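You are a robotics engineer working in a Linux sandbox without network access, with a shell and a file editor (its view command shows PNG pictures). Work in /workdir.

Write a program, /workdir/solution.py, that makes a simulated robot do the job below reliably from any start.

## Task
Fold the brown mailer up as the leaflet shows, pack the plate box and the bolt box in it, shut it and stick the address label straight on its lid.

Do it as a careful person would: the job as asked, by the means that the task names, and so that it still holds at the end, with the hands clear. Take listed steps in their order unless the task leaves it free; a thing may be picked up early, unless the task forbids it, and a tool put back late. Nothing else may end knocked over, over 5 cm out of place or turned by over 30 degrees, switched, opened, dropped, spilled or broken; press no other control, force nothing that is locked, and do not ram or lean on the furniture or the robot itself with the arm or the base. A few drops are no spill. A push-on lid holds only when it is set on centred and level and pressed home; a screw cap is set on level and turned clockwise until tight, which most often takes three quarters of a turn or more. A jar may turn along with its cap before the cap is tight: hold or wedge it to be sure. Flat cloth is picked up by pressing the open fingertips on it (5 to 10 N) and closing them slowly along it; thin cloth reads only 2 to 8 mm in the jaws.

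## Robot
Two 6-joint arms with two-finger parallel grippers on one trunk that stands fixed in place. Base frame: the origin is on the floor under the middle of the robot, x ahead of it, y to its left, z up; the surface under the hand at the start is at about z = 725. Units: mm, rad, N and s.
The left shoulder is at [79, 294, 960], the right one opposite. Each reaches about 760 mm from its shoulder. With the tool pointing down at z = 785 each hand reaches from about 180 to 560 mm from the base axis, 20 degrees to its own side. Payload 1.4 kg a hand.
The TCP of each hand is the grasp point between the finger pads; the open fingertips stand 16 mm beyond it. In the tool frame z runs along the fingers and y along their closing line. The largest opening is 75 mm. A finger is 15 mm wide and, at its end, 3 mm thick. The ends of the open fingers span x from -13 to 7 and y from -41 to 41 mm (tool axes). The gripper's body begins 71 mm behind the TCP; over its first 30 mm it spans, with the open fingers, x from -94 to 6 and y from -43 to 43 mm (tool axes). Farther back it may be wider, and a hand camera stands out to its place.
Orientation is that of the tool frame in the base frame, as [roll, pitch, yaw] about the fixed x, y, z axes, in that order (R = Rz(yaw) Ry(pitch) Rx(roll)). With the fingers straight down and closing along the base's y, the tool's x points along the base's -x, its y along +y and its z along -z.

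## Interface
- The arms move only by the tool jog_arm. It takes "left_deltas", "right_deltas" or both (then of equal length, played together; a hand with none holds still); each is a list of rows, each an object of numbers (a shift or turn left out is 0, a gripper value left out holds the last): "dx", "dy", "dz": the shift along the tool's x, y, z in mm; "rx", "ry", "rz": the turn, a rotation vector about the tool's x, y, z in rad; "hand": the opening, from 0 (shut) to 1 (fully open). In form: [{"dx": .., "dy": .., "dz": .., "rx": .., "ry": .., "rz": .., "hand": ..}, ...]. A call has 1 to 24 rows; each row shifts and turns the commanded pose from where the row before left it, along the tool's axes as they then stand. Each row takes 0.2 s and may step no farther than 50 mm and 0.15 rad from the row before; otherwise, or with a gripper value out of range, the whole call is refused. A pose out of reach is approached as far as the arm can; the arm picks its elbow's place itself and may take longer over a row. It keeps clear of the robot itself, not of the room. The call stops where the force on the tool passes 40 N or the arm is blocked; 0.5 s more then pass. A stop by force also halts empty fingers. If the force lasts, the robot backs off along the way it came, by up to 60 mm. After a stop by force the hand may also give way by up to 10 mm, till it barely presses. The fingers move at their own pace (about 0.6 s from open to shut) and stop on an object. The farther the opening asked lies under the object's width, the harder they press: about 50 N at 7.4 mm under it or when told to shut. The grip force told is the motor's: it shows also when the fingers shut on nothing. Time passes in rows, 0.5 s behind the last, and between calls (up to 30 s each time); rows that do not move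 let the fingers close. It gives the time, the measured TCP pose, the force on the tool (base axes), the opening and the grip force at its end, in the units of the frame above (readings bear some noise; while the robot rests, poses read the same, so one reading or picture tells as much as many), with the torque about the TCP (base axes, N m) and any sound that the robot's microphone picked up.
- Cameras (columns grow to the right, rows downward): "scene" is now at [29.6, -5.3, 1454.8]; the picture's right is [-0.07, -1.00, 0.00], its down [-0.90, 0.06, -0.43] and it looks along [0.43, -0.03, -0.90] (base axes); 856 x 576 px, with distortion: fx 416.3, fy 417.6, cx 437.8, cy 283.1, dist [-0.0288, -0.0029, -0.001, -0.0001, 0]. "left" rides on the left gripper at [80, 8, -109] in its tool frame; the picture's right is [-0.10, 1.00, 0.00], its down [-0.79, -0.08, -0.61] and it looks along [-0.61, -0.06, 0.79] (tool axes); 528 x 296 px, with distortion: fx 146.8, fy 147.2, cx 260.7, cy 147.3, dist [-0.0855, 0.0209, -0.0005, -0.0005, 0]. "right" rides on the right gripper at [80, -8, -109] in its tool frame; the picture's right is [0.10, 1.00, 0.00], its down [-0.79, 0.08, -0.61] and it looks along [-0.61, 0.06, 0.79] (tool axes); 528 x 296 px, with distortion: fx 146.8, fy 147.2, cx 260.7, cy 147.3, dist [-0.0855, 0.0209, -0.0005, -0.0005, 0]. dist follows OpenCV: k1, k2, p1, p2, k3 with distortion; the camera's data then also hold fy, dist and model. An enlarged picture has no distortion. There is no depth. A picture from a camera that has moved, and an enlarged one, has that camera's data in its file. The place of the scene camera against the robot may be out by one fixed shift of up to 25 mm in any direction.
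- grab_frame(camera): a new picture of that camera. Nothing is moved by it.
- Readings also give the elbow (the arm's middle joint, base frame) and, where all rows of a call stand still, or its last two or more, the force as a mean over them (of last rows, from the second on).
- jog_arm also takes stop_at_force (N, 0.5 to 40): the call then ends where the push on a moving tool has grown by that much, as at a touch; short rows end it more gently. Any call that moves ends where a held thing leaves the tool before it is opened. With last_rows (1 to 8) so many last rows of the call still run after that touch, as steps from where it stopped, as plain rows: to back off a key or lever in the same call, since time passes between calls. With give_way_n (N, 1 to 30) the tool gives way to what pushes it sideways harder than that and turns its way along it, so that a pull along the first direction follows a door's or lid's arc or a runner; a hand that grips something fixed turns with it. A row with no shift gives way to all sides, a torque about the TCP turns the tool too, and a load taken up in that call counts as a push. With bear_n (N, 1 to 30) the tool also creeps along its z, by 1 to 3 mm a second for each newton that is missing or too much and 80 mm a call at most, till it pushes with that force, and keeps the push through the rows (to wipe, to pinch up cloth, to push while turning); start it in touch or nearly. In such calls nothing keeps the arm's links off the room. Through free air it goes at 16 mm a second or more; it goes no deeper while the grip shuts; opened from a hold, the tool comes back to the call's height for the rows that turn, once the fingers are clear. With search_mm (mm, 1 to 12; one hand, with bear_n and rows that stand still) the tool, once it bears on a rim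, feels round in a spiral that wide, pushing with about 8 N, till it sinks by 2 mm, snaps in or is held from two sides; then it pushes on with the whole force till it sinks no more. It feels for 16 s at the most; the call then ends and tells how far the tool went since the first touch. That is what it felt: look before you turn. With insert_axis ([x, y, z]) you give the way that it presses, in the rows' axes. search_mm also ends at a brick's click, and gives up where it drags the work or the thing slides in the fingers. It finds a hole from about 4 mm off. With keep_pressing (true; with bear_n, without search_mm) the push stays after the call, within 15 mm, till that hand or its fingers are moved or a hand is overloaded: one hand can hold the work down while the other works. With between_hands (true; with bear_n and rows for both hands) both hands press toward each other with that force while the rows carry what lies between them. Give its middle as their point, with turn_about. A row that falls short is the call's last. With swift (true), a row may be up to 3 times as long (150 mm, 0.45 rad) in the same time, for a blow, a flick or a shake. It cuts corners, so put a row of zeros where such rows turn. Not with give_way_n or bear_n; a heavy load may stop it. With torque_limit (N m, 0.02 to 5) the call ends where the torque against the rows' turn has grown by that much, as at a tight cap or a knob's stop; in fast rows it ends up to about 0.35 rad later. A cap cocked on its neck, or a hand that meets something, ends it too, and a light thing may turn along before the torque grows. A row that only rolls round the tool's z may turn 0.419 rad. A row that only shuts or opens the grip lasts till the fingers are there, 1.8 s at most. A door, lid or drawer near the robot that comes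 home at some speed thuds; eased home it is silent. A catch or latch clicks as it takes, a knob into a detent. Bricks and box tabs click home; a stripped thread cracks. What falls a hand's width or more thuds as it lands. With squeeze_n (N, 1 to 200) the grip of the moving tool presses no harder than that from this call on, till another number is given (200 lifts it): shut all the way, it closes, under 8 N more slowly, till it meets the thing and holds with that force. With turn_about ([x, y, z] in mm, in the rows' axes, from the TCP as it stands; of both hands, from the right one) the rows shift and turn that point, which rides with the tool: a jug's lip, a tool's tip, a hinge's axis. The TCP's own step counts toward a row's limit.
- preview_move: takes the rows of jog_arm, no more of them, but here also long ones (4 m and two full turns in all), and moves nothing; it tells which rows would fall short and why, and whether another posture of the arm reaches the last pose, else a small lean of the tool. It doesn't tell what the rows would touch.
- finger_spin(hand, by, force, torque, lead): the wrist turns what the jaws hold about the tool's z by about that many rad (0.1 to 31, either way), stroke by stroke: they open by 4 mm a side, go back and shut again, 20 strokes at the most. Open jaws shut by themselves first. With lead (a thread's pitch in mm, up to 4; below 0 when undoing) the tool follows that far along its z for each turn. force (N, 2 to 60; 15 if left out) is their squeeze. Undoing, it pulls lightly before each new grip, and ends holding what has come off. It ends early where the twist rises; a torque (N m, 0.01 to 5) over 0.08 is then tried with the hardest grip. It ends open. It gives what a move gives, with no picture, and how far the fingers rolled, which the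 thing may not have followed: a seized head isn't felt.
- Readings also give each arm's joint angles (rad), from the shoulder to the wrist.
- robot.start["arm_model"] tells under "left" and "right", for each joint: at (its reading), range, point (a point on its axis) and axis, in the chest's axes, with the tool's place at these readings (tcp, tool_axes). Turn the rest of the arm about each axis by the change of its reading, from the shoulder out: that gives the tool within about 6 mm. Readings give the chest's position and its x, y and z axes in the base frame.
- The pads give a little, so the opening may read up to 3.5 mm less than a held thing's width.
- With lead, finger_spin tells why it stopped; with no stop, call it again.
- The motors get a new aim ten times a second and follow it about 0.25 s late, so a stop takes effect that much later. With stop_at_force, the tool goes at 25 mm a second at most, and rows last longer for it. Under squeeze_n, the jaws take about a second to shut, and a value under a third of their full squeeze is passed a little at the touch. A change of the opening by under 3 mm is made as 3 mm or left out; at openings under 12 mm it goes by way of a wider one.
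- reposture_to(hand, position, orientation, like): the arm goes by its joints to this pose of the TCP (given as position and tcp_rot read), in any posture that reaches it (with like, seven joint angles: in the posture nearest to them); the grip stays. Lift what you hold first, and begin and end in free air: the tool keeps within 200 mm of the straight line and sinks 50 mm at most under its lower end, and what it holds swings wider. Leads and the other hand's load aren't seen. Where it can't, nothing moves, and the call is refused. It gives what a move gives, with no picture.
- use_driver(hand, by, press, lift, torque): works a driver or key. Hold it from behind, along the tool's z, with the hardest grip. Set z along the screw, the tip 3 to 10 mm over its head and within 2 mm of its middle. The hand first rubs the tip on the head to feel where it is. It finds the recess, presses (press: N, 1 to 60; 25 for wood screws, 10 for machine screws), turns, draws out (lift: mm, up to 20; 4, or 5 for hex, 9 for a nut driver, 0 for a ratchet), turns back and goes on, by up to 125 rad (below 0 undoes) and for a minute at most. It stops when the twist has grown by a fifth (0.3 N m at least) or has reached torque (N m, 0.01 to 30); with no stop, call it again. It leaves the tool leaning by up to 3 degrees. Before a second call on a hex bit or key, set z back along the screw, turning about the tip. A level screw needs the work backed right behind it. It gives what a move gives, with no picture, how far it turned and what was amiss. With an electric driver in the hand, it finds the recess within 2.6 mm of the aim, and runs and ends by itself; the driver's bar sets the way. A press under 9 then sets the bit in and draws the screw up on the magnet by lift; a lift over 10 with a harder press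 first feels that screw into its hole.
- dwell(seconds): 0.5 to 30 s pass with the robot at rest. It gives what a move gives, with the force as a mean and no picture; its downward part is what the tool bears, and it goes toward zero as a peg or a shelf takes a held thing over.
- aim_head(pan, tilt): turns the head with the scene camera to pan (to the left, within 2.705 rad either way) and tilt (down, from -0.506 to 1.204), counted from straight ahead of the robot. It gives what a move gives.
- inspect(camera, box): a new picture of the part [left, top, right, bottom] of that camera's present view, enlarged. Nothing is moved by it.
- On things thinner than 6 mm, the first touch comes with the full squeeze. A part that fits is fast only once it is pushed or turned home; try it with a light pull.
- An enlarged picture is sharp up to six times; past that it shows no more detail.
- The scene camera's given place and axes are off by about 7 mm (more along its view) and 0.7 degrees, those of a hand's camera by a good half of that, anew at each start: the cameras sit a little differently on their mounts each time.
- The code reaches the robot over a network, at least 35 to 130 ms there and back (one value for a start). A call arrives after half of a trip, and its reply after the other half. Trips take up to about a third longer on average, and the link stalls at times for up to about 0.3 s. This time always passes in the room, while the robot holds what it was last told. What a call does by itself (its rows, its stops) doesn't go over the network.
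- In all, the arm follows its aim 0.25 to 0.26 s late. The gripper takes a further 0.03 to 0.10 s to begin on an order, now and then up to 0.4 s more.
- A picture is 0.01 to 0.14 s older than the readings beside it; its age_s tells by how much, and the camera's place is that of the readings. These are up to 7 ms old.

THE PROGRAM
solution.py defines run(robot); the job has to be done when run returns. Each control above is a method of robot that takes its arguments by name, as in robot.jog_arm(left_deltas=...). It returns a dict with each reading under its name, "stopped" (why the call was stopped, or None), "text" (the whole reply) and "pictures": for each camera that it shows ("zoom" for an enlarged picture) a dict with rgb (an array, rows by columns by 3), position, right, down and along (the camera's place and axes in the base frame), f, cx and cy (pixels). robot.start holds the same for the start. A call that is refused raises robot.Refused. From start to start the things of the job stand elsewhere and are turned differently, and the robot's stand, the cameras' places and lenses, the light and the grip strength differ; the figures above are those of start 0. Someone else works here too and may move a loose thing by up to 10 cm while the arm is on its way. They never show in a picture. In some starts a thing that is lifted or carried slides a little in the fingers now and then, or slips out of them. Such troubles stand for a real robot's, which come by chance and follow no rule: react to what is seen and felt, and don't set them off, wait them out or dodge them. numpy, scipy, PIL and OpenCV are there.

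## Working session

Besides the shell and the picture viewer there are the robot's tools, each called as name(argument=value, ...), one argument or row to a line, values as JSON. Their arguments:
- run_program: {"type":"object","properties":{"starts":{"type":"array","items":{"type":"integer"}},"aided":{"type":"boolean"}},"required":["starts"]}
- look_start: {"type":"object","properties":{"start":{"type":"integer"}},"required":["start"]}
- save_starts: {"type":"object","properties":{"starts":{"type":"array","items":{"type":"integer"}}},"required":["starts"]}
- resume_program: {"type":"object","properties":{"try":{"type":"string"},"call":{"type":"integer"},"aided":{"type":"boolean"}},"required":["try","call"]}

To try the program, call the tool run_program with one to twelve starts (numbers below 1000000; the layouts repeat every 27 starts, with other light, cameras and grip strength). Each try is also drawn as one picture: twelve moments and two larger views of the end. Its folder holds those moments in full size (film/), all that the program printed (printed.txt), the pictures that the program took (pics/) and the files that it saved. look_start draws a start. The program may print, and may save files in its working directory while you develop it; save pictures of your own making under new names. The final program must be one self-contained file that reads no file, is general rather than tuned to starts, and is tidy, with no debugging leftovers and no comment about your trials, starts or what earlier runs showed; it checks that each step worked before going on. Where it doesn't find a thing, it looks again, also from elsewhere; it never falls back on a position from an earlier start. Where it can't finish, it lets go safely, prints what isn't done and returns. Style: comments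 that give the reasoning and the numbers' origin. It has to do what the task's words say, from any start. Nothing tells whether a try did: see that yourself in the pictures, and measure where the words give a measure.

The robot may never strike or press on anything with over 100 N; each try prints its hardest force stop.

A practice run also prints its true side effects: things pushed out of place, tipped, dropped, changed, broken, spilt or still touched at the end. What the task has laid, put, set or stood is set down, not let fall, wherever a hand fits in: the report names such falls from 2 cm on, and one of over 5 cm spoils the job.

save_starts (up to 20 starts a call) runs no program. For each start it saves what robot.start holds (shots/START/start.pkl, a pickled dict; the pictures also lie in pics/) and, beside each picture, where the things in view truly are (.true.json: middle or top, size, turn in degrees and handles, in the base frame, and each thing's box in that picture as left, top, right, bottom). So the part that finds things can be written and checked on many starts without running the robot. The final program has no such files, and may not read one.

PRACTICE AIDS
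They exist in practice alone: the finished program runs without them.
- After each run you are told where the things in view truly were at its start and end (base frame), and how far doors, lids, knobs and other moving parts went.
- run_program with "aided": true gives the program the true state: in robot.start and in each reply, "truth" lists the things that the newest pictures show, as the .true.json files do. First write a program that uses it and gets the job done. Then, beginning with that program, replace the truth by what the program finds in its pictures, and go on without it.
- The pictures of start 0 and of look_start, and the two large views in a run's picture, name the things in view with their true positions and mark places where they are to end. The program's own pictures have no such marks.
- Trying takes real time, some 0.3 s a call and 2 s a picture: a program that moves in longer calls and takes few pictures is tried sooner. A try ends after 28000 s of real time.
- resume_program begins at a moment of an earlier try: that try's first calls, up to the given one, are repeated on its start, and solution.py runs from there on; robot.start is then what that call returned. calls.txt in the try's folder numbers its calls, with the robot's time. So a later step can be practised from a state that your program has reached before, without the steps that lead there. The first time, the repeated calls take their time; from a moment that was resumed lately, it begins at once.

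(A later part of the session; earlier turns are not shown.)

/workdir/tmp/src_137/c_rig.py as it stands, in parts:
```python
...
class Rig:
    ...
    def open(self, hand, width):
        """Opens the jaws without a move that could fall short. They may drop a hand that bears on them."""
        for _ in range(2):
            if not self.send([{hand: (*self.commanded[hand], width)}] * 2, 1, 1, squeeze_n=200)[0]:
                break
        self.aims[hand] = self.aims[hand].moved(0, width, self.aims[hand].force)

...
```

View /workdir/tmp/v.png

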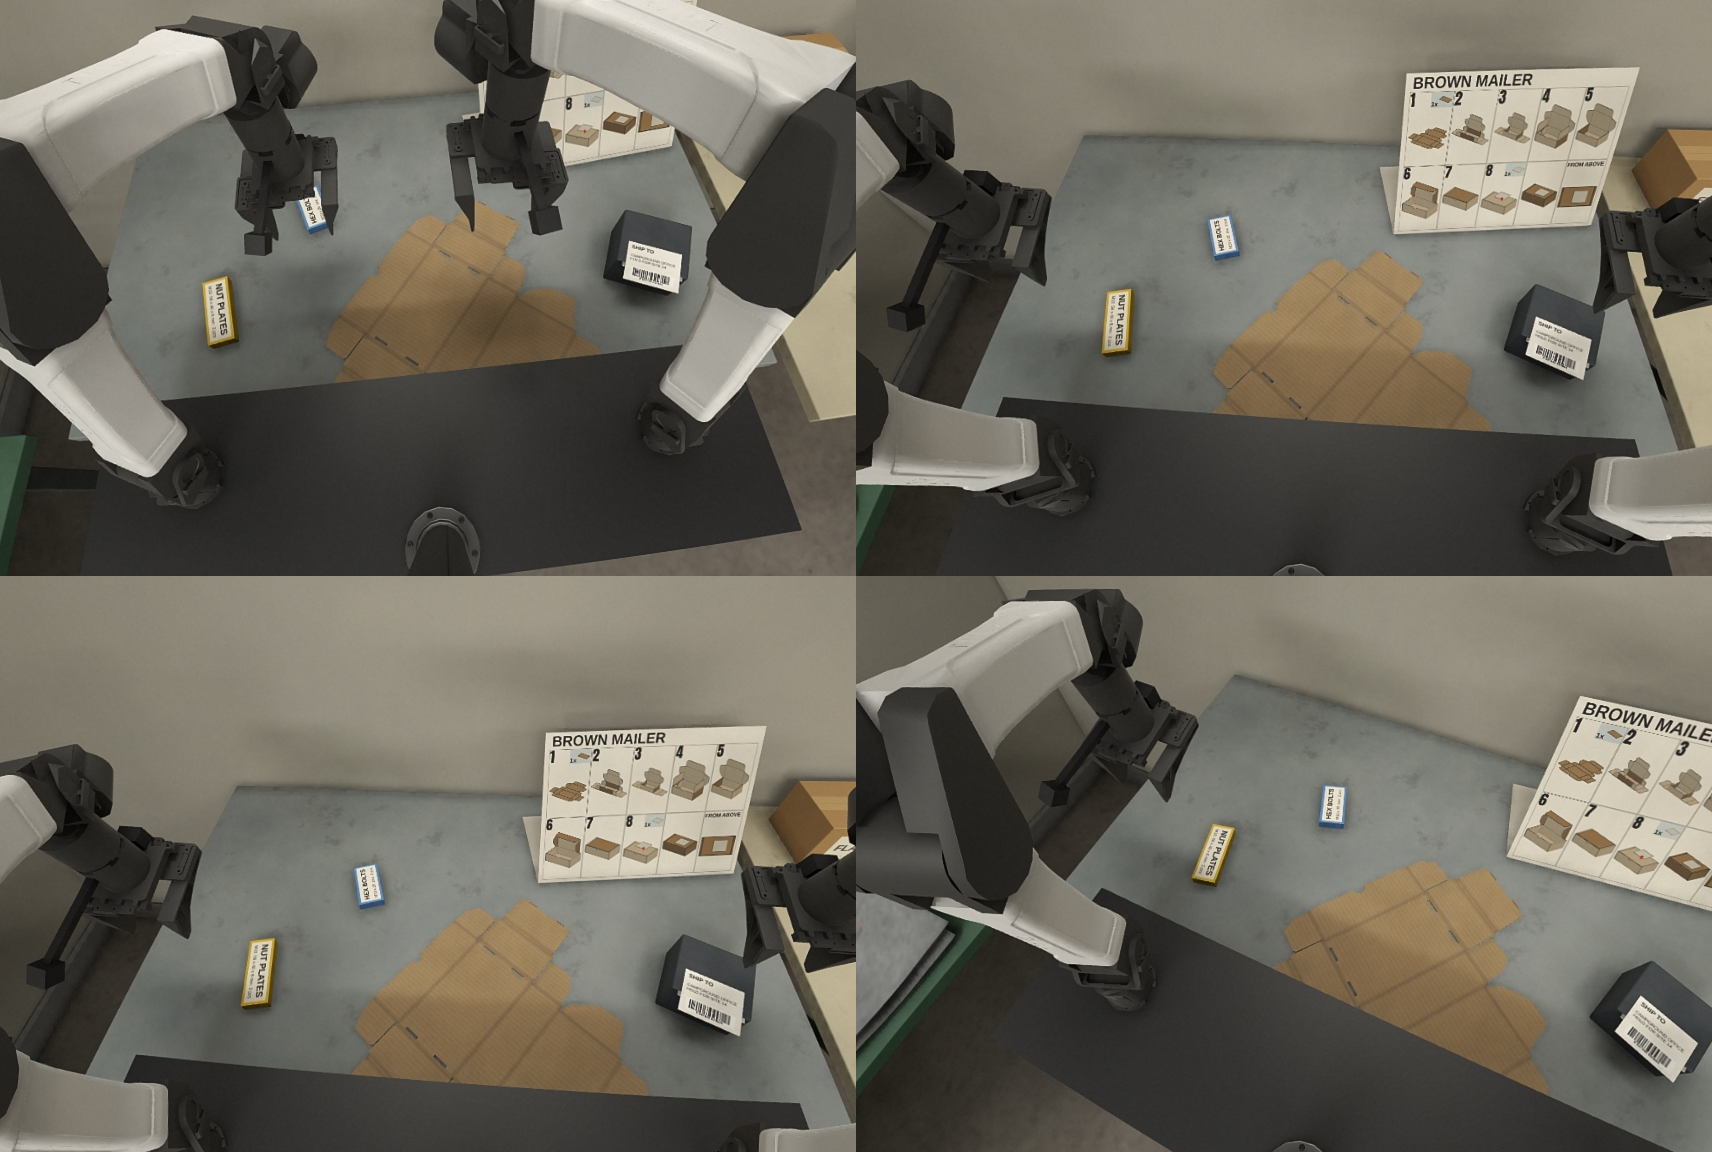

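```bash
cd /workdir && cat src/a_base.py src/b_mailer.py
```

```text
import contextlib
import itertools
import re
from collections import namedtuple

import cv2
import numpy as np
from scipy import ndimage
from scipy.spatial import cKDTree
from scipy.spatial.transform import Rotation

UP = np.array([0.0, 0.0, 1.0])
HANDS = ("left", "right")
OTHER = {"left": "right", "right": "left"}
# The sign of the mailer's x on each hand's side (x runs to the robot's right, y to the lid).
SIDE = {"left": -1, "right": 1}


class GiveUp(Exception):
    """The job cannot go on; the text says what is not done."""


class Blocked(Exception):
    """A move ended before its last row."""


# ---------------------------------------------------------------- geometry

def vec(*v):
    return np.array(v, float)


def unit(v):
    return v / np.maximum(np.linalg.norm(v, axis=-1, keepdims=True), 1e-12)


def turn(rotvec):
    return cv2.Rodrigues(np.asarray(rotvec, float))[0]


def rotvec(R):
    return Rotation.from_matrix(R).as_rotvec()


def sin(deg):
    return np.sin(np.radians(deg))


def cos(deg):
    return np.cos(np.radians(deg))


def wrap(deg):
    return (deg + 180) % 360 - 180


def yawed(deg):
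    return Rotation.from_rotvec(np.radians(deg)[..., None] * UP).as_matrix()


def axes(z, x):
    """The tool attitude with its fingers along z and its camera side as near to x as can be."""
    z = unit(np.asarray(z, float))
    x = unit(x - z * (x @ z))
    return np.column_stack([x, np.cross(z, x), z])


def pointing(azimuth, tilt, camera):
    """Fingers `tilt` degrees off straight down towards `azimuth`, the camera on the side `camera`."""
    return axes(vec(cos(azimuth) * sin(tilt), sin(azimuth) * sin(tilt), -cos(tilt)),
                vec(cos(camera), sin(camera), 0))


class Frame:
    """A place on the table, or an array of them: an origin and a turn about the vertical."""

    def __init__(self, origin, yaw):
        self.origin, self.yaw = np.asarray(origin, float), np.asarray(yaw, float)
        self.R = yawed(self.yaw)

    def __call__(self, *p):
        return self.origin + (self.R @ np.asarray(p[0] if len(p) == 1 else p, float)[..., None])[..., 0]

    def __getitem__(self, index):
        return Frame(self.origin[index], self.yaw[index])

    def local(self, p):
        return ((np.asarray(p, float) - self.origin)[..., None, :] @ self.R)[..., 0, :]

    def inverse(self):
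        return Frame(self.local(np.zeros(3)), -self.yaw)


def cheapest_chain(costs, links):
    """One option for each station, such that their costs and those of the links between them sum to least."""
    total, choices = costs[0], []
    for cost in costs[1:]:
        ways = total + links
        choices.append(ways.argmin(1))
        total = cost + ways.min(1)
    chain = [total.argmin()]
    for choice in choices[::-1]:
        chain.insert(0, choice[chain[0]])
    return chain, total.min()


# ---------------------------------------------------------------- the arms

# The middle of the shut fingertips in the tool frame (task sheet: 16 mm beyond the TCP).
TIP = vec(1, 0, 16)
OPEN = 75.0
# The edge of the gripper's body behind the fingers' straight side (task sheet).
PALM = vec(6, 0, -71)


def fingertip(R, towards, opening=OPEN):
    """The tool point at the tip of that finger which lies towards the given direction. The tip is
    12 mm wide, so a leaning finger stands on its lower corner."""
    return TIP + vec(-6 * np.clip(R[2, 0] / 0.15, -1, 1), np.sign(R[:, 1] @ towards) * (opening / 2 + 1), 0)


def leading(R, push):
    """The point of the shut fingertips (12 by 5 mm) that comes first in the direction `push`."""
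    return TIP + np.clip(unit(push) @ R / 0.3, -1, 1) * (6, 2.5, 0)


def _attitudes(step=13):
    tilts = np.arange(0, 80, step)
    ways = [(a, t) for t in tilts for a in np.linspace(0, 360, int(360 * sin(t) / step) + 1, endpoint=False)]
    return np.array([pointing(a, t, a) @ yawed(roll) for a, t in ways for roll in range(0, 360, 20)])


# All attitudes with the fingers pointing below the level, and what it costs to swing from one to another.
ATTITUDES = _attitudes()
SWING = np.degrees(np.arccos(np.clip((np.inner(*[ATTITUDES.reshape(-1, 9).astype(np.float32)] * 2) - 1) / 2, -1, 1)))
SWING_COST = np.where(SWING < 25, 0.02 * SWING ** 2, np.inf)


class Aim:
    """A waypoint, or an array of them: tool point `at` on `point` with attitude R, exerting `force` there."""

    def __init__(self, point, R, opening=None, force=None, at=TIP):
        self.point, self.R, self.opening, self.at = np.asarray(point, float), R, opening, at
        self.force = np.zeros(3) if force is None else np.asarray(force, float)

    @property
    def tcp(self):
        return self.point - self.R @ self.at

    def moved(self, shift, opening=None, force=None):
        return Aim(self.point + shift, self.R, self.opening if opening is None else opening, force, self.at)

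    def placed(self, frame):
        """The same waypoint, given in `frame` (or in each of many), in base coordinates."""
        return Aim(frame(self.point), frame.R @ self.R, self.opening, frame.R @ self.force, self.at)


class Arm:
    """Kinematics of one arm, with its link lengths taken from robot.start["arm_model"]."""

    JOINTS = [0, 1, 3, 4, 5, 6]       # the third of the seven readings is no joint and stays 0
    # N m per rad: the torque read over how far each joint stays behind its command.
    # The links bend by another 6 % of that, which only the hand's camera shows.
    STIFFNESS = vec(80, 80, 80, 10, 10, 10) / 1.06

    # What the calibration may find, as standard deviations: offsets of the six joints (degrees), a shift
    # of the whole arm (mm), and the hand camera's shift (mm) and turn (degrees) on its mount.
    SLACK = vec(1, 1, 1, 4, 4, 4, 10, 10, 10, 3, 3, 3, 0.4, 0.4, 0.4)

    def __init__(self, model, chest):
        self.errors = np.zeros(len(self.SLACK))
        self.load = np.zeros((0, 4))       # balls that fill what the hand carries
        pick = lambda key: np.array(model[key], float)[self.JOINTS]
        self.rest, self.range = pick("at"), pick("range")
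        self.points, self.axes = pick("point") + chest, unit(pick("axis"))
        self.crosses = np.cross(np.eye(3), self.axes[:, None])
        self.tcp = np.array(model["tcp"]) + chest
        u, _, v = np.linalg.svd(np.array(model["tool_axes"]).T)
        self.R = u @ v
        # With all joints at zero the arm stands upright, which lays its lengths bare.
        p, R, pts, axs = self.chain(np.zeros(6))
        self.sign = -np.sign(axs[0, 2])
        self.foot, self.shoulder = pts[0], pts[1]
        self.upper = np.linalg.norm(pts[2] - pts[1])
        fore = pts[3] - pts[2]
        self.fore, self.crank = np.linalg.norm(fore), np.arctan2(fore[0], fore[2])
        wrist = vec(pts[5, 0], pts[4, 1], pts[4, 2])
        self.neck, self.wrist = np.linalg.norm(wrist - pts[3]), R.T @ (wrist - p)

    def chain(self, q):
        """TCP poses and the joints' points and axes, for joint angles of any leading shape."""
        R, t, pts, axs = np.eye(3) + 0 * q[..., :1, None], 0 * q[..., :3], [], []
        for i, (point, axis, cross) in enumerate(zip(self.points, self.axes, self.crosses)):
            pts.append(R @ point + t)
            axs.append(R @ axis)
            angle = q[..., i, None, None] - self.rest[i]
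            R = R + R @ (np.sin(angle) * cross + (1 - np.cos(angle)) * (cross @ cross))
            t = pts[-1] - R @ point
        return R @ self.tcp + t, R @ self.R, np.stack(pts, -2), np.stack(axs, -2)

    def solve(self, p, R, true=True):
        """Joint readings for true (or read) TCP poses of any leading shape, their least distance from a
        limit (negative if out of reach), and the places of shoulder, elbow, wrist pitch joint and wrist."""
        dot = lambda a, b: (a * b).sum(-1)
        offsets, shift = np.radians(self.errors[:6]) * true, self.errors[6:9] * true
        wrist = p - shift + R @ self.wrist
        azimuth = np.arctan2(wrist[..., 1] - self.foot[1], wrist[..., 0] - self.foot[0])
        out = np.stack([np.cos(azimuth), np.sin(azimuth), 0 * azimuth], -1)
        across = np.cross(UP, out)
        z, x = R[..., 2], R[..., 0]
        pitch = np.arctan2(dot(z, out), z[..., 2]) % (2 * np.pi)
        neck = np.sin(pitch)[..., None] * out + np.cos(pitch)[..., None] * UP
        joint = wrist - self.neck * neck
        shoulder = vec(*self.foot[:2], self.shoulder[2]) + (self.shoulder[0] - self.foot[0]) * out
        r, h = dot(joint - shoulder, out), (joint - shoulder)[..., 2]
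        bend = (r * r + h * h - self.upper ** 2 - self.fore ** 2) / (2 * self.upper * self.fore)
        gamma = np.arccos(np.clip(bend, -1, 1))
        q2 = np.arctan2(r, h) - np.arctan2(self.fore * np.sin(gamma), self.upper + self.fore * np.cos(gamma))
        q3 = gamma - self.crank
        x0 = np.cos(pitch)[..., None] * out - np.sin(pitch)[..., None] * UP
        q = np.stack([-self.sign * azimuth, q2, q3, pitch - q2 - q3,
                      np.arccos(np.clip(-self.sign * dot(z, across), -1, 1)),
                      -self.sign * np.arctan2(dot(np.cross(x0, x), z), dot(x0, x))], -1) - offsets
        margin = np.minimum(q - self.range[:, 0], self.range[:, 1] - q).min(-1)
        # A nearly stretched elbow counts as a limit too: there the arm cannot push along itself.
        margin = np.minimum(margin, 3 * (0.94 - bend))
        elbow = shoulder + self.upper * (np.sin(q2)[..., None] * out + np.cos(q2)[..., None] * UP)
        return q, margin, np.stack([shoulder, elbow, joint, wrist], -2) + shift

    def place(self, q, errors=None):
        """The true pose at these joint readings."""
        errors = self.errors if errors is None else errors
        p, R = self.chain(q + np.radians(errors[:6]))[:2]
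        return p + errors[6:9], R

    def true(self, p, R, errors=None):
        """The true pose for a pose as it is read."""
        q = self.solve(p, R, False)[0]
        (p0, R0), (p1, R1) = self.chain(q)[:2], self.place(q, errors)
        return p + p1 - p0, R1 @ R0.T @ R

    def command(self, aim):
        """The pose to command so that the soft joints, once bent, give the aim's pose and force."""
        q = self.solve(aim.tcp, aim.R)[0]
        p0, R0, pts, axs = self.chain(q + np.radians(self.errors[:6]))
        levers = np.cross(axs, (aim.point - self.errors[6:9])[..., None, :] - pts)
        p1, R1 = self.chain(q + (levers * aim.force[..., None, :]).sum(-1) / 1000 / self.STIFFNESS)[:2]
        return aim.tcp + p1 - p0 - self.errors[6:9], R1 @ np.swapaxes(R0, -1, -2) @ aim.R


def hand_balls(opening):
    """Balls (x, y, z, radius; tool frame) that fill fingers, slide, motor and camera."""
    finger = [(1, 1, 13, 3), (-4, 3, 0, 6), (-2, 4, -15, 7), (-20, 4, -12, 6), (-2, 7, -32, 9),
              (-22, 7, -32, 9), (-42, 6, -32, 8)]
    balls = [(x, s * (opening / 2 + y), z, r) for x, y, z, r in finger for s in (-1, 1)]
    balls += [(x, s * (opening / 2 + 10), -58, 13) for x in (-6, -32, -58, -85) for s in (-1, 1)]
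    balls += [(x, y, -86, 20) for x in (-12, -44, -76) for y in (-26, 0, 26)]
    balls += [(-44, 0, -120, 34), (-44, 0, -166, 40), (10, 0, -127, 9), (35, 0, -127, 9),
              (60, 0, -127, 9), (86, 0, -126, 22)]
    return np.array(balls, float)


LINKS = 11       # so many of an arm's balls, the last, fill the wrist's motor and the links


def arm_balls(arm, p, R, opening):
    """Centres (leading shape of p, ball, 3) and radii of the balls that fill a whole arm."""
    hand = np.vstack([hand_balls(opening), arm.load])
    joints = arm.solve(p, R)[2]
    t = np.linspace(0.2, 1, 5)[:, None]
    links = [joints[..., i, None, :] * (1 - t) + joints[..., i + 1, None, :] * t for i in (0, 1)]
    shoulder, elbow, joint, wrist = np.moveaxis(joints, -2, 0)
    motor = wrist + 65 * unit(np.cross(wrist - joint, np.cross(elbow - shoulder, joint - elbow)))
    centres = p[..., None, :] + hand[:, :3] @ np.swapaxes(R, -1, -2)
    return np.concatenate([centres, motor[..., None, :]] + links, -2), np.r_[hand[:, 3], 35, np.full(10, 42.0)]


def gap(a, b):
    """The least distance between two sets of balls."""
    distance = np.linalg.norm(a[0][..., :, None, :] - b[0][..., None, :, :], axis=-1)
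    return (distance - a[1][:, None] - b[1]).min((-1, -2))


# ---------------------------------------------------------------- the mailer

CARD = 3.0


def _blank():
    """The die-cut blank, measured off a rectified picture (mm; x along the box, y to the lid).
    name: (parent, a point of its crease, the way it lies from there, outline)."""
    both = lambda half: half + [(-x, y) for x, y in half[::-1]]
    notch = [(11, -124), (8, -117), (3, -113.5)]
    panels = {
        "base": (None, None, None, both([(108, -62), (108, 62)])),
        "front": ("base", (0, -62), (0, -1), both([(105.5, -62), (105.5, -124)] + notch)),
        "back": ("base", (0, 62), (0, 1), both([(105, 62), (105, 124.6)])),
        "lid": ("back", (0, 124.6), (0, 1), both([(97, 124.6), (97, 243)])),
        "tuck": ("lid", (0, 243), (0, 1), both([(92.5, 243), (92.5, 282), (90, 291), (83, 298), (73, 301)])),
    }
    ear = [(105, 64), (159, 64), (163, 68), (163, 106), (138, 120), (105, 121.5)]
    wing = [(97, 128), (108, 130), (120, 138), (134, 153), (151, 177), (151, 220), (97, 238)]
    for hand, s in SIDE.items():
        flap = lambda parent, x, outline: (parent, (s * x, 0), (s, 0), [(s * a, b) for a, b in outline])
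        panels.update({
            f"{hand} front ear": flap("front", 105, [(x, -y) for x, y in ear]),
            f"{hand} back ear": flap("back", 105, ear),
            f"{hand} wing": flap("lid", 96.5, wing),
            f"{hand} outer": flap("base", 108, [(108, -63), (171, -63), (171, 63), (108, 63)]),
            f"{hand} top": flap(f"{hand} outer", 171, [(171, -59), (177.4, -59), (177.4, 59), (171, 59)]),
            f"{hand} inner": flap(f"{hand} top", 177.4, [(177.4, -59), (240, -56), (240, 56), (177.4, 59)]),
        })
    return panels


PANELS = _blank()


class Hinge:
    """A crease through `point`; its flap lies along `flat` at 0 degrees and along `raised` at 90."""

    def __init__(self, point, flat, raised=UP):
        self.point, self.flat, self.raised = np.asarray(point, float), np.asarray(flat, float), raised

    def along(self, angle):
        return self.flat * cos(angle) + self.raised * sin(angle)

    def normal(self, angle):
        return self.along(angle + 90)

    def at(self, angle, radius, behind=0.0):
        """A point `radius` out on the flap and `behind` it on the side that pushes it on."""
        return self.point + radius * self.along(angle) - behind * self.normal(angle)

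    def astride(self, angle, side, lean):
        """The attitude of fingers that point down both faces of the flap at `angle`. They lean by `lean`
        towards `side`, a way along the crease; the camera is on the other side."""
        return axes(side * sin(lean) - self.along(angle) * cos(lean), -side)


def panel_poses(angles):
    """For each panel the (R, t) that takes points of the flat blank to their folded places."""
    poses = {}
    for name, (parent, point, way, _) in PANELS.items():
        if parent is None:
            poses[name] = np.eye(3), vec(0, 0, CARD / 2)
            continue
        R, t = poses[parent]
        Q, pivot = turn(vec(way[1], -way[0], 0) * np.radians(angles.get(name, 0.0))), vec(*point, 0)
        poses[name] = R @ Q, t + R @ (pivot - Q @ pivot)
    return poses


def locked_shape(hands):
    """The creases that the locked sides on these hands' sides hold fast."""
    held = {"outer": 90.0, "top": 88.0, "inner": 92.0, "front ear": 90.0, "back ear": 90.0}
    return {f"{hand} {name}": angle for hand in hands for name, angle in held.items()} | {wall: 89.0 for wall in ("front", "back") if hands}


def crease(name, angles, x=0.0, y=0.0):
    """The named panel's crease as it now stands (mailer frame), taken at blank position x or y."""
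    parent, point, way, _ = PANELS[name]
    R, t = panel_poses(angles)[parent]
    return Hinge(R @ vec(point[0] or x, point[1] or y, 0) + t, R @ vec(*way, 0), R @ UP)


def outside(angles, panel, x, y, behind=0.0):
    """Where the blank's point x, y lies on the panel's outer face (or `behind` it), and the inward normal."""
    R, t = panel_poses(angles)[panel]
    return R @ vec(x, y, -CARD / 2 - behind) + t, R @ UP


def _samples(outline, pitch=8):
    outline = np.array(outline, np.float32)
    low, high = outline.min(0), outline.max(0)
    grid = [(x, y) for x in np.arange(low[0], high[0], pitch) for y in np.arange(low[1], high[1], pitch)]
    points = [p for p in grid if cv2.pointPolygonTest(outline, (float(p[0]), float(p[1])), True) > 3]
    for a, b in zip(outline, np.roll(outline, -1, 0)):
        points += list(np.linspace(a, b, int(np.linalg.norm(b - a) / pitch) + 1, endpoint=False))
    return np.c_[np.array(points), np.zeros(len(points))]


SAMPLES = {name: _samples(panel[3]) for name, panel in PANELS.items()}


def card_points(angles, names=PANELS):
    """Points all over the folded card (mailer frame)."""
    poses = panel_poses(angles)
    return np.vstack([SAMPLES[name] @ poses[name][0].T + poses[name][1] for name in names])
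```

```bash
cd /workdir && cat src/c_rig.py src/e_things.py src/f_label.py
```

```text
# ---------------------------------------------------------------- moving the hands

class Rig:
    """Both arms. The robot takes relative rows only, so the commanded poses are kept here."""

    def __init__(self, robot):
        self.robot, self.reading = robot, robot.start
        chest = np.array(robot.start["chest position"], float)
        self.arms = {h: Arm(robot.start["arm_model"][h], chest) for h in HANDS}
        self.commanded = {h: self.read(h) for h in HANDS}
        self.mounts = {h: (robot.start["pictures"][h]["position"] - self.read(h)[0]) @ self.read(h)[1] for h in HANDS}
        self.aims = {h: self.here(h) for h in HANDS}
        self.clicks, self.adrift = 0, set()

    def read(self, hand):
        return (np.array(self.reading[hand + "_position"], float),
                Rotation.from_euler("xyz", self.reading[hand + "_tcp_rot"]).as_matrix())

    def pose(self, hand):
        return self.arms[hand].true(*self.read(hand))

    def camera_error(self, hand, read, errors=None):
        """The rigid motion (R, t) from where the hand's camera is said to be to where it is."""
        arm = self.arms[hand]
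        errors = arm.errors if errors is None else errors
        p, R = arm.true(*read, errors)
        Q = R @ turn(np.radians(errors[12:])) @ read[1].T
        return Q, p + R @ (self.mounts[hand] + errors[9:12]) - Q @ (read[0] + read[1] @ self.mounts[hand])

    def tip(self, hand, at=TIP):
        p, R = self.pose(hand)
        return p + R @ at

    def here(self, hand, at=TIP):
        return Aim(self.tip(hand, at), self.pose(hand)[1], at=at)

    def force(self, hand):
        """The force on the tool."""
        return np.array(self.reading[hand + "_ft_force"], float)

    def opening(self, hand):
        return self.reading[hand + "_gripper_width"]

    def squeeze(self, hand):
        return self.reading[hand + "_gripper_force"]

    def call(self, control, **arguments):
        try:
            self.reading = getattr(self.robot, control)(**arguments)
        except self.robot.Refused as reason:
            self.aims = {h: self.here(h) for h in HANDS}
            raise Blocked(reason) from None
        self.clicks += self.reading["text"].count("click")

    def rows(self, goals, step, swing):
        """Cuts the way through `goals` ({hand: (position, attitude, opening)}) into rows.
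        Each comes with the commanded poses that it leads to."""
        now, rows = dict(self.commanded), []
        for goal in goals:
            start = dict(now)
            turns = {h: rotvec(start[h][1].T @ goal[h][1]) for h in goal}
            count = int(np.ceil(max(1, *(max(np.linalg.norm(goal[h][0] - start[h][0]) / step,
                                             np.linalg.norm(turns[h]) / swing) - 1e-6 for h in goal))))
            for share in np.arange(1, count + 1) / count:
                row = {}
                for h, (end, _, opening) in goal.items():
                    p, R = start[h][0] + (end - start[h][0]) * share, start[h][1] @ turn(turns[h] * share)
                    delta = np.r_[now[h][1].T @ (p - now[h][0]), rotvec(now[h][1].T @ R)]
                    row[h] = dict(zip(("dx", "dy", "dz", "rx", "ry", "rz"), map(float, delta)))
                    if opening is not None:
                        row[h]["hand"] = float(np.clip(opening / OPEN, 0, 1))
                    now[h] = p, R
                rows.append((row, dict(now)))
        return rows

    def send(self, goals, step, swing, **options):
        """Plays `goals`. If it is stopped, it gives the reason and the goals (for both hands) that are left."""
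        rows = self.rows(goals, step, swing)
        for first in range(0, len(rows), 24):
            part = rows[first:first + 24]
            self.call("jog_arm", **{h + "_deltas": [row[h] for row, _ in part] for h in part[0][0]}, **options)
            reason = self.reading["stopped"] or "".join(re.findall(r"\w+ hand out of reach.*?row \d+", self.reading["text"])[:1])
            if reason:
                # A stop changes the commands of both hands, and so does a row that falls short.
                self.reckon()
                return reason, [{h: (*poses[h], OPEN * row[h]["hand"] if "hand" in row.get(h, ()) else None) for h in HANDS}
                                for row, poses in rows[first + int(re.search(r"row (\d+)", reason)[1]) - 1:]]
            self.commanded = part[-1][1]
        return None, []

    def go(self, paths, step=30.0, swing=0.13, **options):
        """Plays {hand: aim or list of aims} together, `step` mm and `swing` rad a row at the most."""
        paths = {h: path if isinstance(path, list) else [path] for h, path in paths.items()}
        aims = [{h: path[min(i, len(path) - 1)] for h, path in paths.items()} for i in range(max(map(len, paths.values())))]
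        goals, left = [{h: (*self.arms[h].command(a), a.opening) for h, a in both.items()} for both in aims], np.inf
        while True:
            reason, goals = self.send(goals, step, swing, **options)
            if not reason:
                return self.aims.update(aims[-1])
            # A pressing finger that slips on the card can jolt the force reading past its limit, and card may spring
            # out from between the fingers. Neither is a reason to give up, unless the move gets no farther.
            hand = re.search(r"(left|right) hand", reason)[1]
            pressing = any(a.force.any() for a in [self.aims[hand], *paths.get(hand, ())])
            go_on = len(goals) < left - 1 and ("held thing" in reason or pressing and "force" in reason)
            # A stop takes the load off both arms; the one that held the card down gets it back first.
            for h in HANDS:
                if self.aims[h].force[2] < -10 and (go_on or h != hand):
                    self.send([{h: (*goals[0][h][:2], None)}], 10, swing)
            if not go_on:
                self.aims = {h: self.here(h) for h in HANDS}
                raise Blocked(reason)
            step, left = min(step, 12), len(goals)

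    def reckon(self):
        """Works out the hands' commands, roughly: the load that is read stems from how far each joint trails
        them. A newton of noise makes 6 mm, so several readings are taken."""
        loads = []
        for seconds in [1.5] + [0.5] * 9:
            self.wait(seconds)
            loads.append([(self.force(hand), self.reading[hand + "_wrist_torque"]) for hand in HANDS])
        for hand, (force, torque) in zip(HANDS, np.mean(loads, 0)):
            arm, (p, R) = self.arms[hand], self.read(hand)
            q = arm.solve(p, R, False)[0]
            p0, R0, pts, axs = arm.chain(q)
            torques = np.cross(axs, p0 - pts) @ force / 1000 + axs @ torque
            p1, R1 = arm.chain(q - torques / arm.STIFFNESS / 1.06)[:2]
            self.commanded[hand] = p + p1 - p0, R1 @ R0.T @ R
        self.adrift = set(HANDS)

    def reset(self, hand):
        """Gives a hand in free air its present pose as its command, which is then known exactly again."""
        pose = self.read(hand)
        self.call("reposture_to", hand=hand, position=self.reading[hand + "_position"],
                  orientation=self.reading[hand + "_tcp_rot"], like=self.reading[hand + "_joint angles"])
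        self.commanded[hand] = pose
        self.adrift.discard(hand)

    def settle(self, hand, aim):
        """Goes to an aim in free air and makes up for sag and friction. Gives a function that does so for
        other aims nearby."""
        shift, spin = np.zeros(3), np.zeros(3)
        mend = lambda a: Aim(a.point + shift, turn(spin) @ a.R, a.opening, a.force, a.at)
        for _ in range(4):
            self.go({hand: mend(aim)}, step=15)
            miss, twist = aim.point - self.tip(hand, aim.at), rotvec(aim.R @ self.pose(hand)[1].T)
            if np.linalg.norm(miss) < 1.2 and np.linalg.norm(twist) < 0.012:
                break
            shift, spin = np.clip(shift + 0.8 * miss, -15, 15), np.clip(spin + 0.8 * twist, -0.08, 0.08)
        return mend

    def open(self, hand, width):
        """Opens the jaws without a move that could fall short. They may drop a hand that bears on them."""
        for _ in range(2):
            if not self.send([{hand: (*self.commanded[hand], width)}] * 2, 1, 1, squeeze_n=200)[0]:
                break
        self.aims[hand] = self.aims[hand].moved(0, width, self.aims[hand].force)

    def wait(self, seconds):
        self.call("dwell", seconds=seconds)

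    def touch(self, hand, aim):
        """Lowers the tool point from where it is onto the surface at `aim`; gives the height read there."""
        self.go({hand: [aim.moved(12 * UP), aim.moved(-2 * UP), aim.moved(-4 * UP, force=-3 * UP)]}, step=7)
        return self.tip(hand, aim.at)[2]

    def press(self, hand, aim, force):
        """Stands the hand on `aim` with a downward force. The arm is stiff that way, so the full force is
        fed forward from the pose read in a light touch, not from the pose aimed at."""
        self.go({hand: [aim.moved(6 * UP), aim, aim.moved(0, force=-9 * UP)]}, step=8)
        self.go({hand: self.here(hand, aim.at).moved(0, aim.opening, -force * UP)}, step=6)

    def balls(self, hand, aim=None, opening=None):
        aim = aim or self.aims[hand]
        return arm_balls(self.arms[hand], aim.tcp, aim.R, self.opening(hand) if opening is None else opening)

    def margin(self, hand, p, R):
        """How far poses are from the arm's limits (rad). The robot refuses poses with any part of the
        hand within 170 mm of the trunk's middle plane; 100 mm from there count as one radian."""
        balls = hand_balls(OPEN)
        ahead = (p[..., None, 0] + R[..., 0, :] @ balls[:, :3].T - balls[:, 3]).min(-1)
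        return np.minimum(self.arms[hand].solve(p, R)[1], (ahead - 160) / 100)

    def glide(self, hand, start, end):
        """Waypoints from one aim to another with all joints turning evenly, which keeps off their limits."""
        arm = self.arms[hand]
        a, b = arm.solve(start.tcp, start.R)[0], arm.solve(end.tcp, end.R)[0]
        poses = [arm.place(q) for q in np.linspace(a, b, int(max(np.abs(b - a).max() / 0.1, np.linalg.norm(end.tcp - start.tcp) / 25)) + 2)[1:-1]]
        return [Aim(p + R @ TIP, R, end.opening) for p, R in poses] + [end]


# ---------------------------------------------------------------- seeing the boxes and the label

# Length, width and height (mm), measured off rectified pictures.
SIZES = {"plate box": (125, 46, 20), "bolt box": (95, 50, 19), "label": (90, 75, 0)}
# The label lies on top of its feeder: the feeder's size, and how far its middle is behind the label's.
FEEDER, FEEDER_BEHIND = (120, 118, 75), 46


class Block:
    """A cuboid: its middle, its axes and its size along them."""

    def __init__(self, centre, R, size):
        self.centre, self.R, self.size = np.asarray(centre, float), R, np.asarray(size, float)

    def __call__(self, *p):
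        return self.centre + np.asarray(p[0] if len(p) == 1 else p, float) @ self.R.T

    @property
    def yaw(self):
        return np.degrees(np.arctan2(self.R[1, 0], self.R[0, 0]))

    def points(self, pitch=10):
        grid = np.meshgrid(*[np.linspace(-a / 2, a / 2, int(a / pitch) + 2) for a in self.size])
        return self(np.stack(grid, -1).reshape(-1, 3))

    def rim(self, view):
        """Points on the outline as the view shows it: places, pixels, outward normals, the edges' numbers."""
        eye, rows = (view.eye - self.centre) @ self.R, []
        for number, (a, signs) in enumerate(itertools.product(range(3), itertools.product((-1, 1), repeat=2))):
            middle = np.insert(signs, a, 0) * self.size / 2
            facing = np.delete(np.insert(signs, a, 0) * (eye - middle) > 0, a)
            if facing[0] != facing[1]:
                way = np.eye(3)[a]
                rows += [(*(middle + t * way), *way, number) for t in np.arange(3 - self.size[a] / 2, self.size[a] / 2 - 2, 3)]
        rows = np.array(rows)
        rows = rows[view.shows(self(rows[:, :3]))]
        points = self(rows[:, :3])
        pixels = view.project(points)
        normals = unit(view.project(points + rows[:, 3:6] @ self.R.T) - pixels + 1e-9)[:, ::-1] * (1, -1)
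        normals *= np.sign(((pixels - view.project(self.centre)) * normals).sum(1, keepdims=True))
        return points, pixels, normals, rows[:, 6].astype(int)


def tint(view, name):
    """A picture in which the named thing is about 1 higher than table and card."""
    r, g, b = np.moveaxis(view.rgb, -1, 0)
    if name == "label":
        return np.log(view.rgb.min(-1) + 20) / 0.5
    if name == "label on card":
        # By hue, its print makes no edges.
        return -view.warm / 0.17
    return (2 * g - r - b if name == "plate box" else b - r) / (r + g + b + 30) / 0.17


def fit_block(view, name, block, slack, reaches=(12, 8, 5, 3, 2, 2)):
    """Fits a block to the thing's outline. `slack` says how far it may shift (mm) along and turn (degrees)
    about its own axes, `reaches` how far edges are sought (mm). Returns the block, the share of the shown
    outline that was found, and the share of the whole outline that is."""
    # Blur makes a bright outline look wider; that is the seventh unknown, in pixels.
    image, prior, moved = tint(view, name), np.r_[slack, 0.7] + 1e-4, np.zeros(7)
    for reach in reaches:
        points, pixels, normals, _ = block.rim(view)
        if len(points) < 12:
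            return block, 0.0, 0.0
        slope = view.gradient(points, normals)
        scale = np.linalg.norm(slope, axis=1)
        reach = int(max(reach * np.median(scale), 3))
        offset, height = peaks(-view.profiles(image, pixels, normals, reach) / 0.12, reach)
        noise = np.hypot(0.4, 0.5 * scale)
        rows = np.c_[slope @ block.R, np.radians(np.cross(points - block.centre, slope) @ block.R), 0 * scale + 1] / noise[:, None]
        errors, step = (offset - moved[6]) / noise, np.zeros(7)
        for spread in np.linspace(reach / np.median(noise) / 2, 1.5, 5):
            weight = 0.25 * (height > 1) / (1 + ((errors - rows @ step) / spread) ** 2) ** 2
            step = np.linalg.solve((rows.T * weight) @ rows + np.diag(prior ** -2.0), (rows.T * weight) @ errors - moved / prior ** 2)
        moved += step
        block = Block(block(step[:3]), block.R @ turn(np.radians(step[3:6])), block.size)
    found = (height > 1) & (np.abs(errors) < 3)
    return block, found.mean(), found.sum() * 3 / (2 * block.size.sum())


def locate_thing(view, name, floor, size=None):
    """Searches the view for the named thing, lying level on the height `floor`. Gives None if it does not show."""
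    size = vec(*(size or SIZES[name]))
    chart = Map(view, floor + size[2] * 0.6, 2.5)
    image = view.sample(tint(view, name), view.project(chart.points))
    if not chart.seen.any():
        return None
    level = np.median(image[chart.seen]) + (0.6 if name == "label" else 0.3)
    mask = cv2.morphologyEx(((image > level) & chart.seen).astype(np.uint8), cv2.MORPH_CLOSE, np.ones((3, 3)))
    best = 0.45, None
    for outline in cv2.findContours(mask, cv2.RETR_EXTERNAL, cv2.CHAIN_APPROX_NONE)[0]:
        (column, row), sides, angle = cv2.minAreaRect(outline)
        if not 0.3 < np.prod(sides) * chart.cell ** 2 / np.prod(size[:2]) < 2.5:
            continue
        centre = vec(*(Map.LOW + chart.cell * vec(row, column)), floor + size[2] / 2)
        for spin in (0, 90, -12, 12):
            guess = Block(centre, yawed(spin - angle + 90 * (sides[0] > sides[1])), size)
            block, matched, whole = fit_block(view, name, guess, (20, 20, 0, 0, 0, 20), (20, 14, 8, 5, 3, 2, 2))
            if name == "label":
                block = upright_label(view, block)
            if block is not None and matched > 0.7 and whole > best[0]:
                best = whole, block
    return best[1]


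def upright_label(view, block):
    """Turns the block so that its y runs from the barcode to the address; None if it has no barcode."""
    bands = block(np.array([[(x, y, 0) for x in range(-28, 29, 2) for y in ys] for ys in ((-22, -18, -14), (14, 18, 22), (-35, -34, -33))]))
    low, high, margin = view.sample(view.light, view.project(bands)).mean(1)
    # The barcode is half black, the band opposite to it nearly blank.
    if abs(high - low) < 0.15 or min(low, high) > margin - 0.15:
        return None
    return Block(block.centre, block.R @ yawed(180 * (high < low)), block.size)


def locate_edge(view, z):
    """The x of the table's near edge: there the picture darkens towards the robot over most of its width."""
    x, y = np.meshgrid(np.arange(120, 380, 3.0), np.arange(-450, 600, 10.0), indexing="ij")
    light = view.sample(view.light, view.project(np.stack([x, y, 0 * x + z], -1)))
    # Other such lines belong to the floor and the robot's stand, which are much darker than the table.
    score = (np.clip(light[4:] - light[:-4], 0, 0.3) * (light[4:] > np.median(light[-10:], 0) - 0.5)).mean(1)
    return x[score.argmax() + 2, 0]


def locate_leaflet(view, z):
    """Points on a fence round the leaflet. It is brighter than the table, and between table and card in hue."""
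    chart = Map(view, z, 5)
    plain = chart.middle & (chart.warm < np.percentile(chart.warm[chart.middle], 35) + 0.03)
    warm, white = [image - np.median(image[plain]) for image in (chart.warm, chart.rgb.min(-1))]
    mask = ((warm > 0.012) & (warm < 0.07) & (white > 0) & chart.seen & (chart.points[..., 0] > 550)).astype(np.uint8)
    mask = cv2.morphologyEx(cv2.morphologyEx(mask, cv2.MORPH_CLOSE, np.ones((3, 3))), cv2.MORPH_OPEN, np.ones((3, 3)))
    outlines = [o for o in cv2.findContours(mask, cv2.RETR_EXTERNAL, cv2.CHAIN_APPROX_NONE)[0] if cv2.contourArea(o) > 300]
    cells = np.vstack([np.zeros((0, 2), int)] + [o[::2, 0] for o in outlines])
    return np.vstack([chart.points[cells[:, 1], cells[:, 0]] + height * UP for height in (0, 40, 80)])


# ---------------------------------------------------------------- holding the label

# Where the leaflet shows the label's middle: on the shut lid, clear of the print by its hinge (mailer frame).
LABEL_SPOT = vec(4, -9, 64)
# The label stands 25 mm over its feeder's edge, and the fingers take about half of that.
OVERHANG, BITE = 25, 13
# The fingers' slope as they lay the label down; at this the scene camera still sees its face.
SLOPE = 28
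# The label lets go of its feeder once it is bent back by this much; at half of it the feeder is dragged along.
PEEL = 69


class LabelGrip:
    """A pinch on a corner of the label's overhang; from a corner it peels easily, from the middle it lifts
    the feeder. All aims are in the frame of the label lying flat."""

    def __init__(self, corner, lean, flip):
        self.corner, self.lean, self.flip = corner, lean, flip
        self.hinge = Hinge(vec(37 * corner, OVERHANG - SIZES["label"][1] / 2, 0), vec(0, -1, 0))
        self.work = {"right": [aim.moved(LABEL_SPOT) for aim in self.laying()[::2]]}

    def finger(self, point, angle, opening):
        """The tip of the finger on the glued side at `point`."""
        R = self.hinge.astride(angle, vec(-1, 0, 0), self.lean) @ yawed(self.flip)
        return Aim(point, R, opening, at=TIP - vec(0, np.sign(R[:, 1] @ self.hinge.normal(angle)) * opening / 2, 0))

    def pinching(self, angle, opening=0):
        return self.finger(self.hinge.at(angle, OVERHANG - BITE), angle, opening)

    def hooking(self, angle=PEEL):
        """The lower finger meets the label's edge and carries it up round the feeder's edge, with the
        upper one opened just enough to pass over the feeder."""
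        hinge, opening = self.hinge, min((BITE * sin(angle) + 18) / cos(angle), OPEN)
        arc = [hinge.at(a, OVERHANG - 1) - BITE * hinge.along(angle) for a in np.linspace(0, angle, 5)]
        before = arc[0] - 8 * hinge.normal(angle)
        return [self.finger(point, angle, opening) for point in (before + 25 * hinge.along(angle), before, *arc)]

    def peeling(self, angle=PEEL):
        return [self.pinching(angle).moved(vec(0, back, up)) for back, up in ((3, 8), (15, 26), (28, 45), (28, 75))]

    def held(self):
        """The label in the tool's frame: it stands out flat between the fingers."""
        aim = self.pinching(0)
        return Block(-aim.tcp @ aim.R, aim.R.T, SIZES["label"])

    def laying(self):
        """The far edge comes down first, then the label is rolled down towards the fingers."""
        span = SIZES["label"][1] - OVERHANG
        arc = [self.pinching(SLOPE).moved(span * vec(0, 1 - cos(a), sin(a))) for a in np.linspace(SLOPE, 0, 4)]
        return [arc[0].moved(25 * UP), *arc, arc[-1].moved(vec(0, -28, 0)), arc[-1].moved(vec(0, -48, 30))]
```

```bash
cd /workdir && cat build.sh && cat > tmp/chest.py <<'EOF'
import json, numpy as np, glob, pickle
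from PIL import Image
for d in ['runs/137_start57','runs/137_start54','runs/137_start58','runs/137_start64','runs/137_start65','runs/137_start66','runs/137_start69','runs/137_start70']:
    f=sorted(glob.glob(d+'/pics/*_scene.json'))[1]
    j=json.load(open(f)); im=np.array(Image.open(f.replace('.json','.png'))).astype(float)
    if d.endswith('57'): print(j.keys())
    c=j.get('camera',j)
    R=np.column_stack([c[k] for k in('right','down','along')]); eye=np.array(c['position'])
    out=[]
    for u in (300,430,560):
        col=im[:,u-3:u+4].mean((1,2)); 
        v=575
        # first strong edge going up from the bottom, above the plate
        dark=np.median(col[500:540])
        v=np.flatnonzero((np.abs(col-dark)>22)[:500])[-1]
        ray=R@np.array([(u-c['cx'])/c['f'],(v-c['cy'])/c['f'],1])
        out.append((v,np.round(eye+ray*(960-eye[2])/ray[2])[:2].tolist(),round((eye+ray*(725-eye[2])/ray[2])[0])))
    print(d,np.round(eye),out)
EOF
python3 tmp/chest.py; python3 - <<'EOF'
import pickle
for s in (0,3,5,7,11,20):
    st=pickle.load(open(f'/workdir/shots/{s}/start.pkl','rb'))
    print(s, st['chest position'], st['pictures']['scene']['position'], st['arm_model']['left']['point'][0])
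EOF
```

```text
#!/bin/bash
# ./build.sh exp.py : core + dev layer + experiment -> solution.py
cd /workdir; cat src/[a-y]_*.py > core.py
if [ -n "$1" ]; then cat core.py devlayer.py $1 > solution.py; else cat core.py src/z_*.py > solution.py; fi
dict_keys(['position', 'right', 'down', 'along', 'f', 'cx', 'cy', 'fy', 'dist', 'model', 'age_s'])
runs/137_start57 [  37.    6. 1461.] [(np.int64(408), [145.0, 175.0], 195), (np.int64(418), [145.0, 24.0], 196), (np.int64(426), [148.0, -124.0], 200)]
runs/137_start54 [  37.    7. 1460.] [(np.int64(396), [161.0, 175.0], 219), (np.int64(409), [158.0, 25.0], 215), (np.int64(420), [158.0, -120.0], 215)]
runs/137_start58 [  37.    7. 1461.] [(np.int64(395), [173.0, 165.0], 237), (np.int64(406), [172.0, 26.0], 236), (np.int64(414), [175.0, -111.0], 240)]
runs/137_start64 [  37.    7. 1460.] [(np.int64(376), [184.0, 181.0], 253), (np.int64(388), [182.0, 27.0], 250), (np.int64(426), [151.0, -120.0], 204)]
runs/137_start65 [  36.    7. 1460.] [(np.int64(406), [146.0, 175.0], 198), (np.int64(357), [217.0, 31.0], 302), (np.int64(366), [219.0, -126.0], 304)]
runs/137_start66 [  37.    7. 1461.] [(np.int64(404), [147.0, 178.0], 199), (np.int64(397), [167.0, 26.0], 229), (np.int64(424), [148.0, -125.0], 201)]
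runs/137_start69 [  37.    7. 1460.] [(np.int64(406), [140.0, 180.0], 189), (np.int64(435), [120.0, 22.0], 159), (np.int64(427), [141.0, -128.0], 189)]
runs/137_start70 [  37.    6. 1460.] [(np.int64(417), [148.0, 162.0], 200), (np.int64(431), [144.0, 23.0], 195), (np.int64(436), [150.0, -112.0], 203)]
0 [-0.0, -0.0, 960.2] [  29.6   -5.3 1454.8] [60.0, 300.0, -40.9]
3 [0.1, -0.1, 960.1] [  27.8   -8.6 1453.6] [60.0, 300.0, -40.9]
5 [0.0, 0.0, 959.9] [  32.1    8.6 1456.9] [60.0, 300.0, -40.9]
7 [0.1, -0.0, 960.0] [  36.1   16.8 1461.2] [60.0, 300.0, -40.9]
11 [-0.0, -0.3, 960.1] [  36.7   19.8 1462.5] [60.0, 300.0, -40.9]
20 [0.0, -0.1, 960.0] [  35.2   -6.5 1459.3] [60.0, 300.0, -40.9]
```

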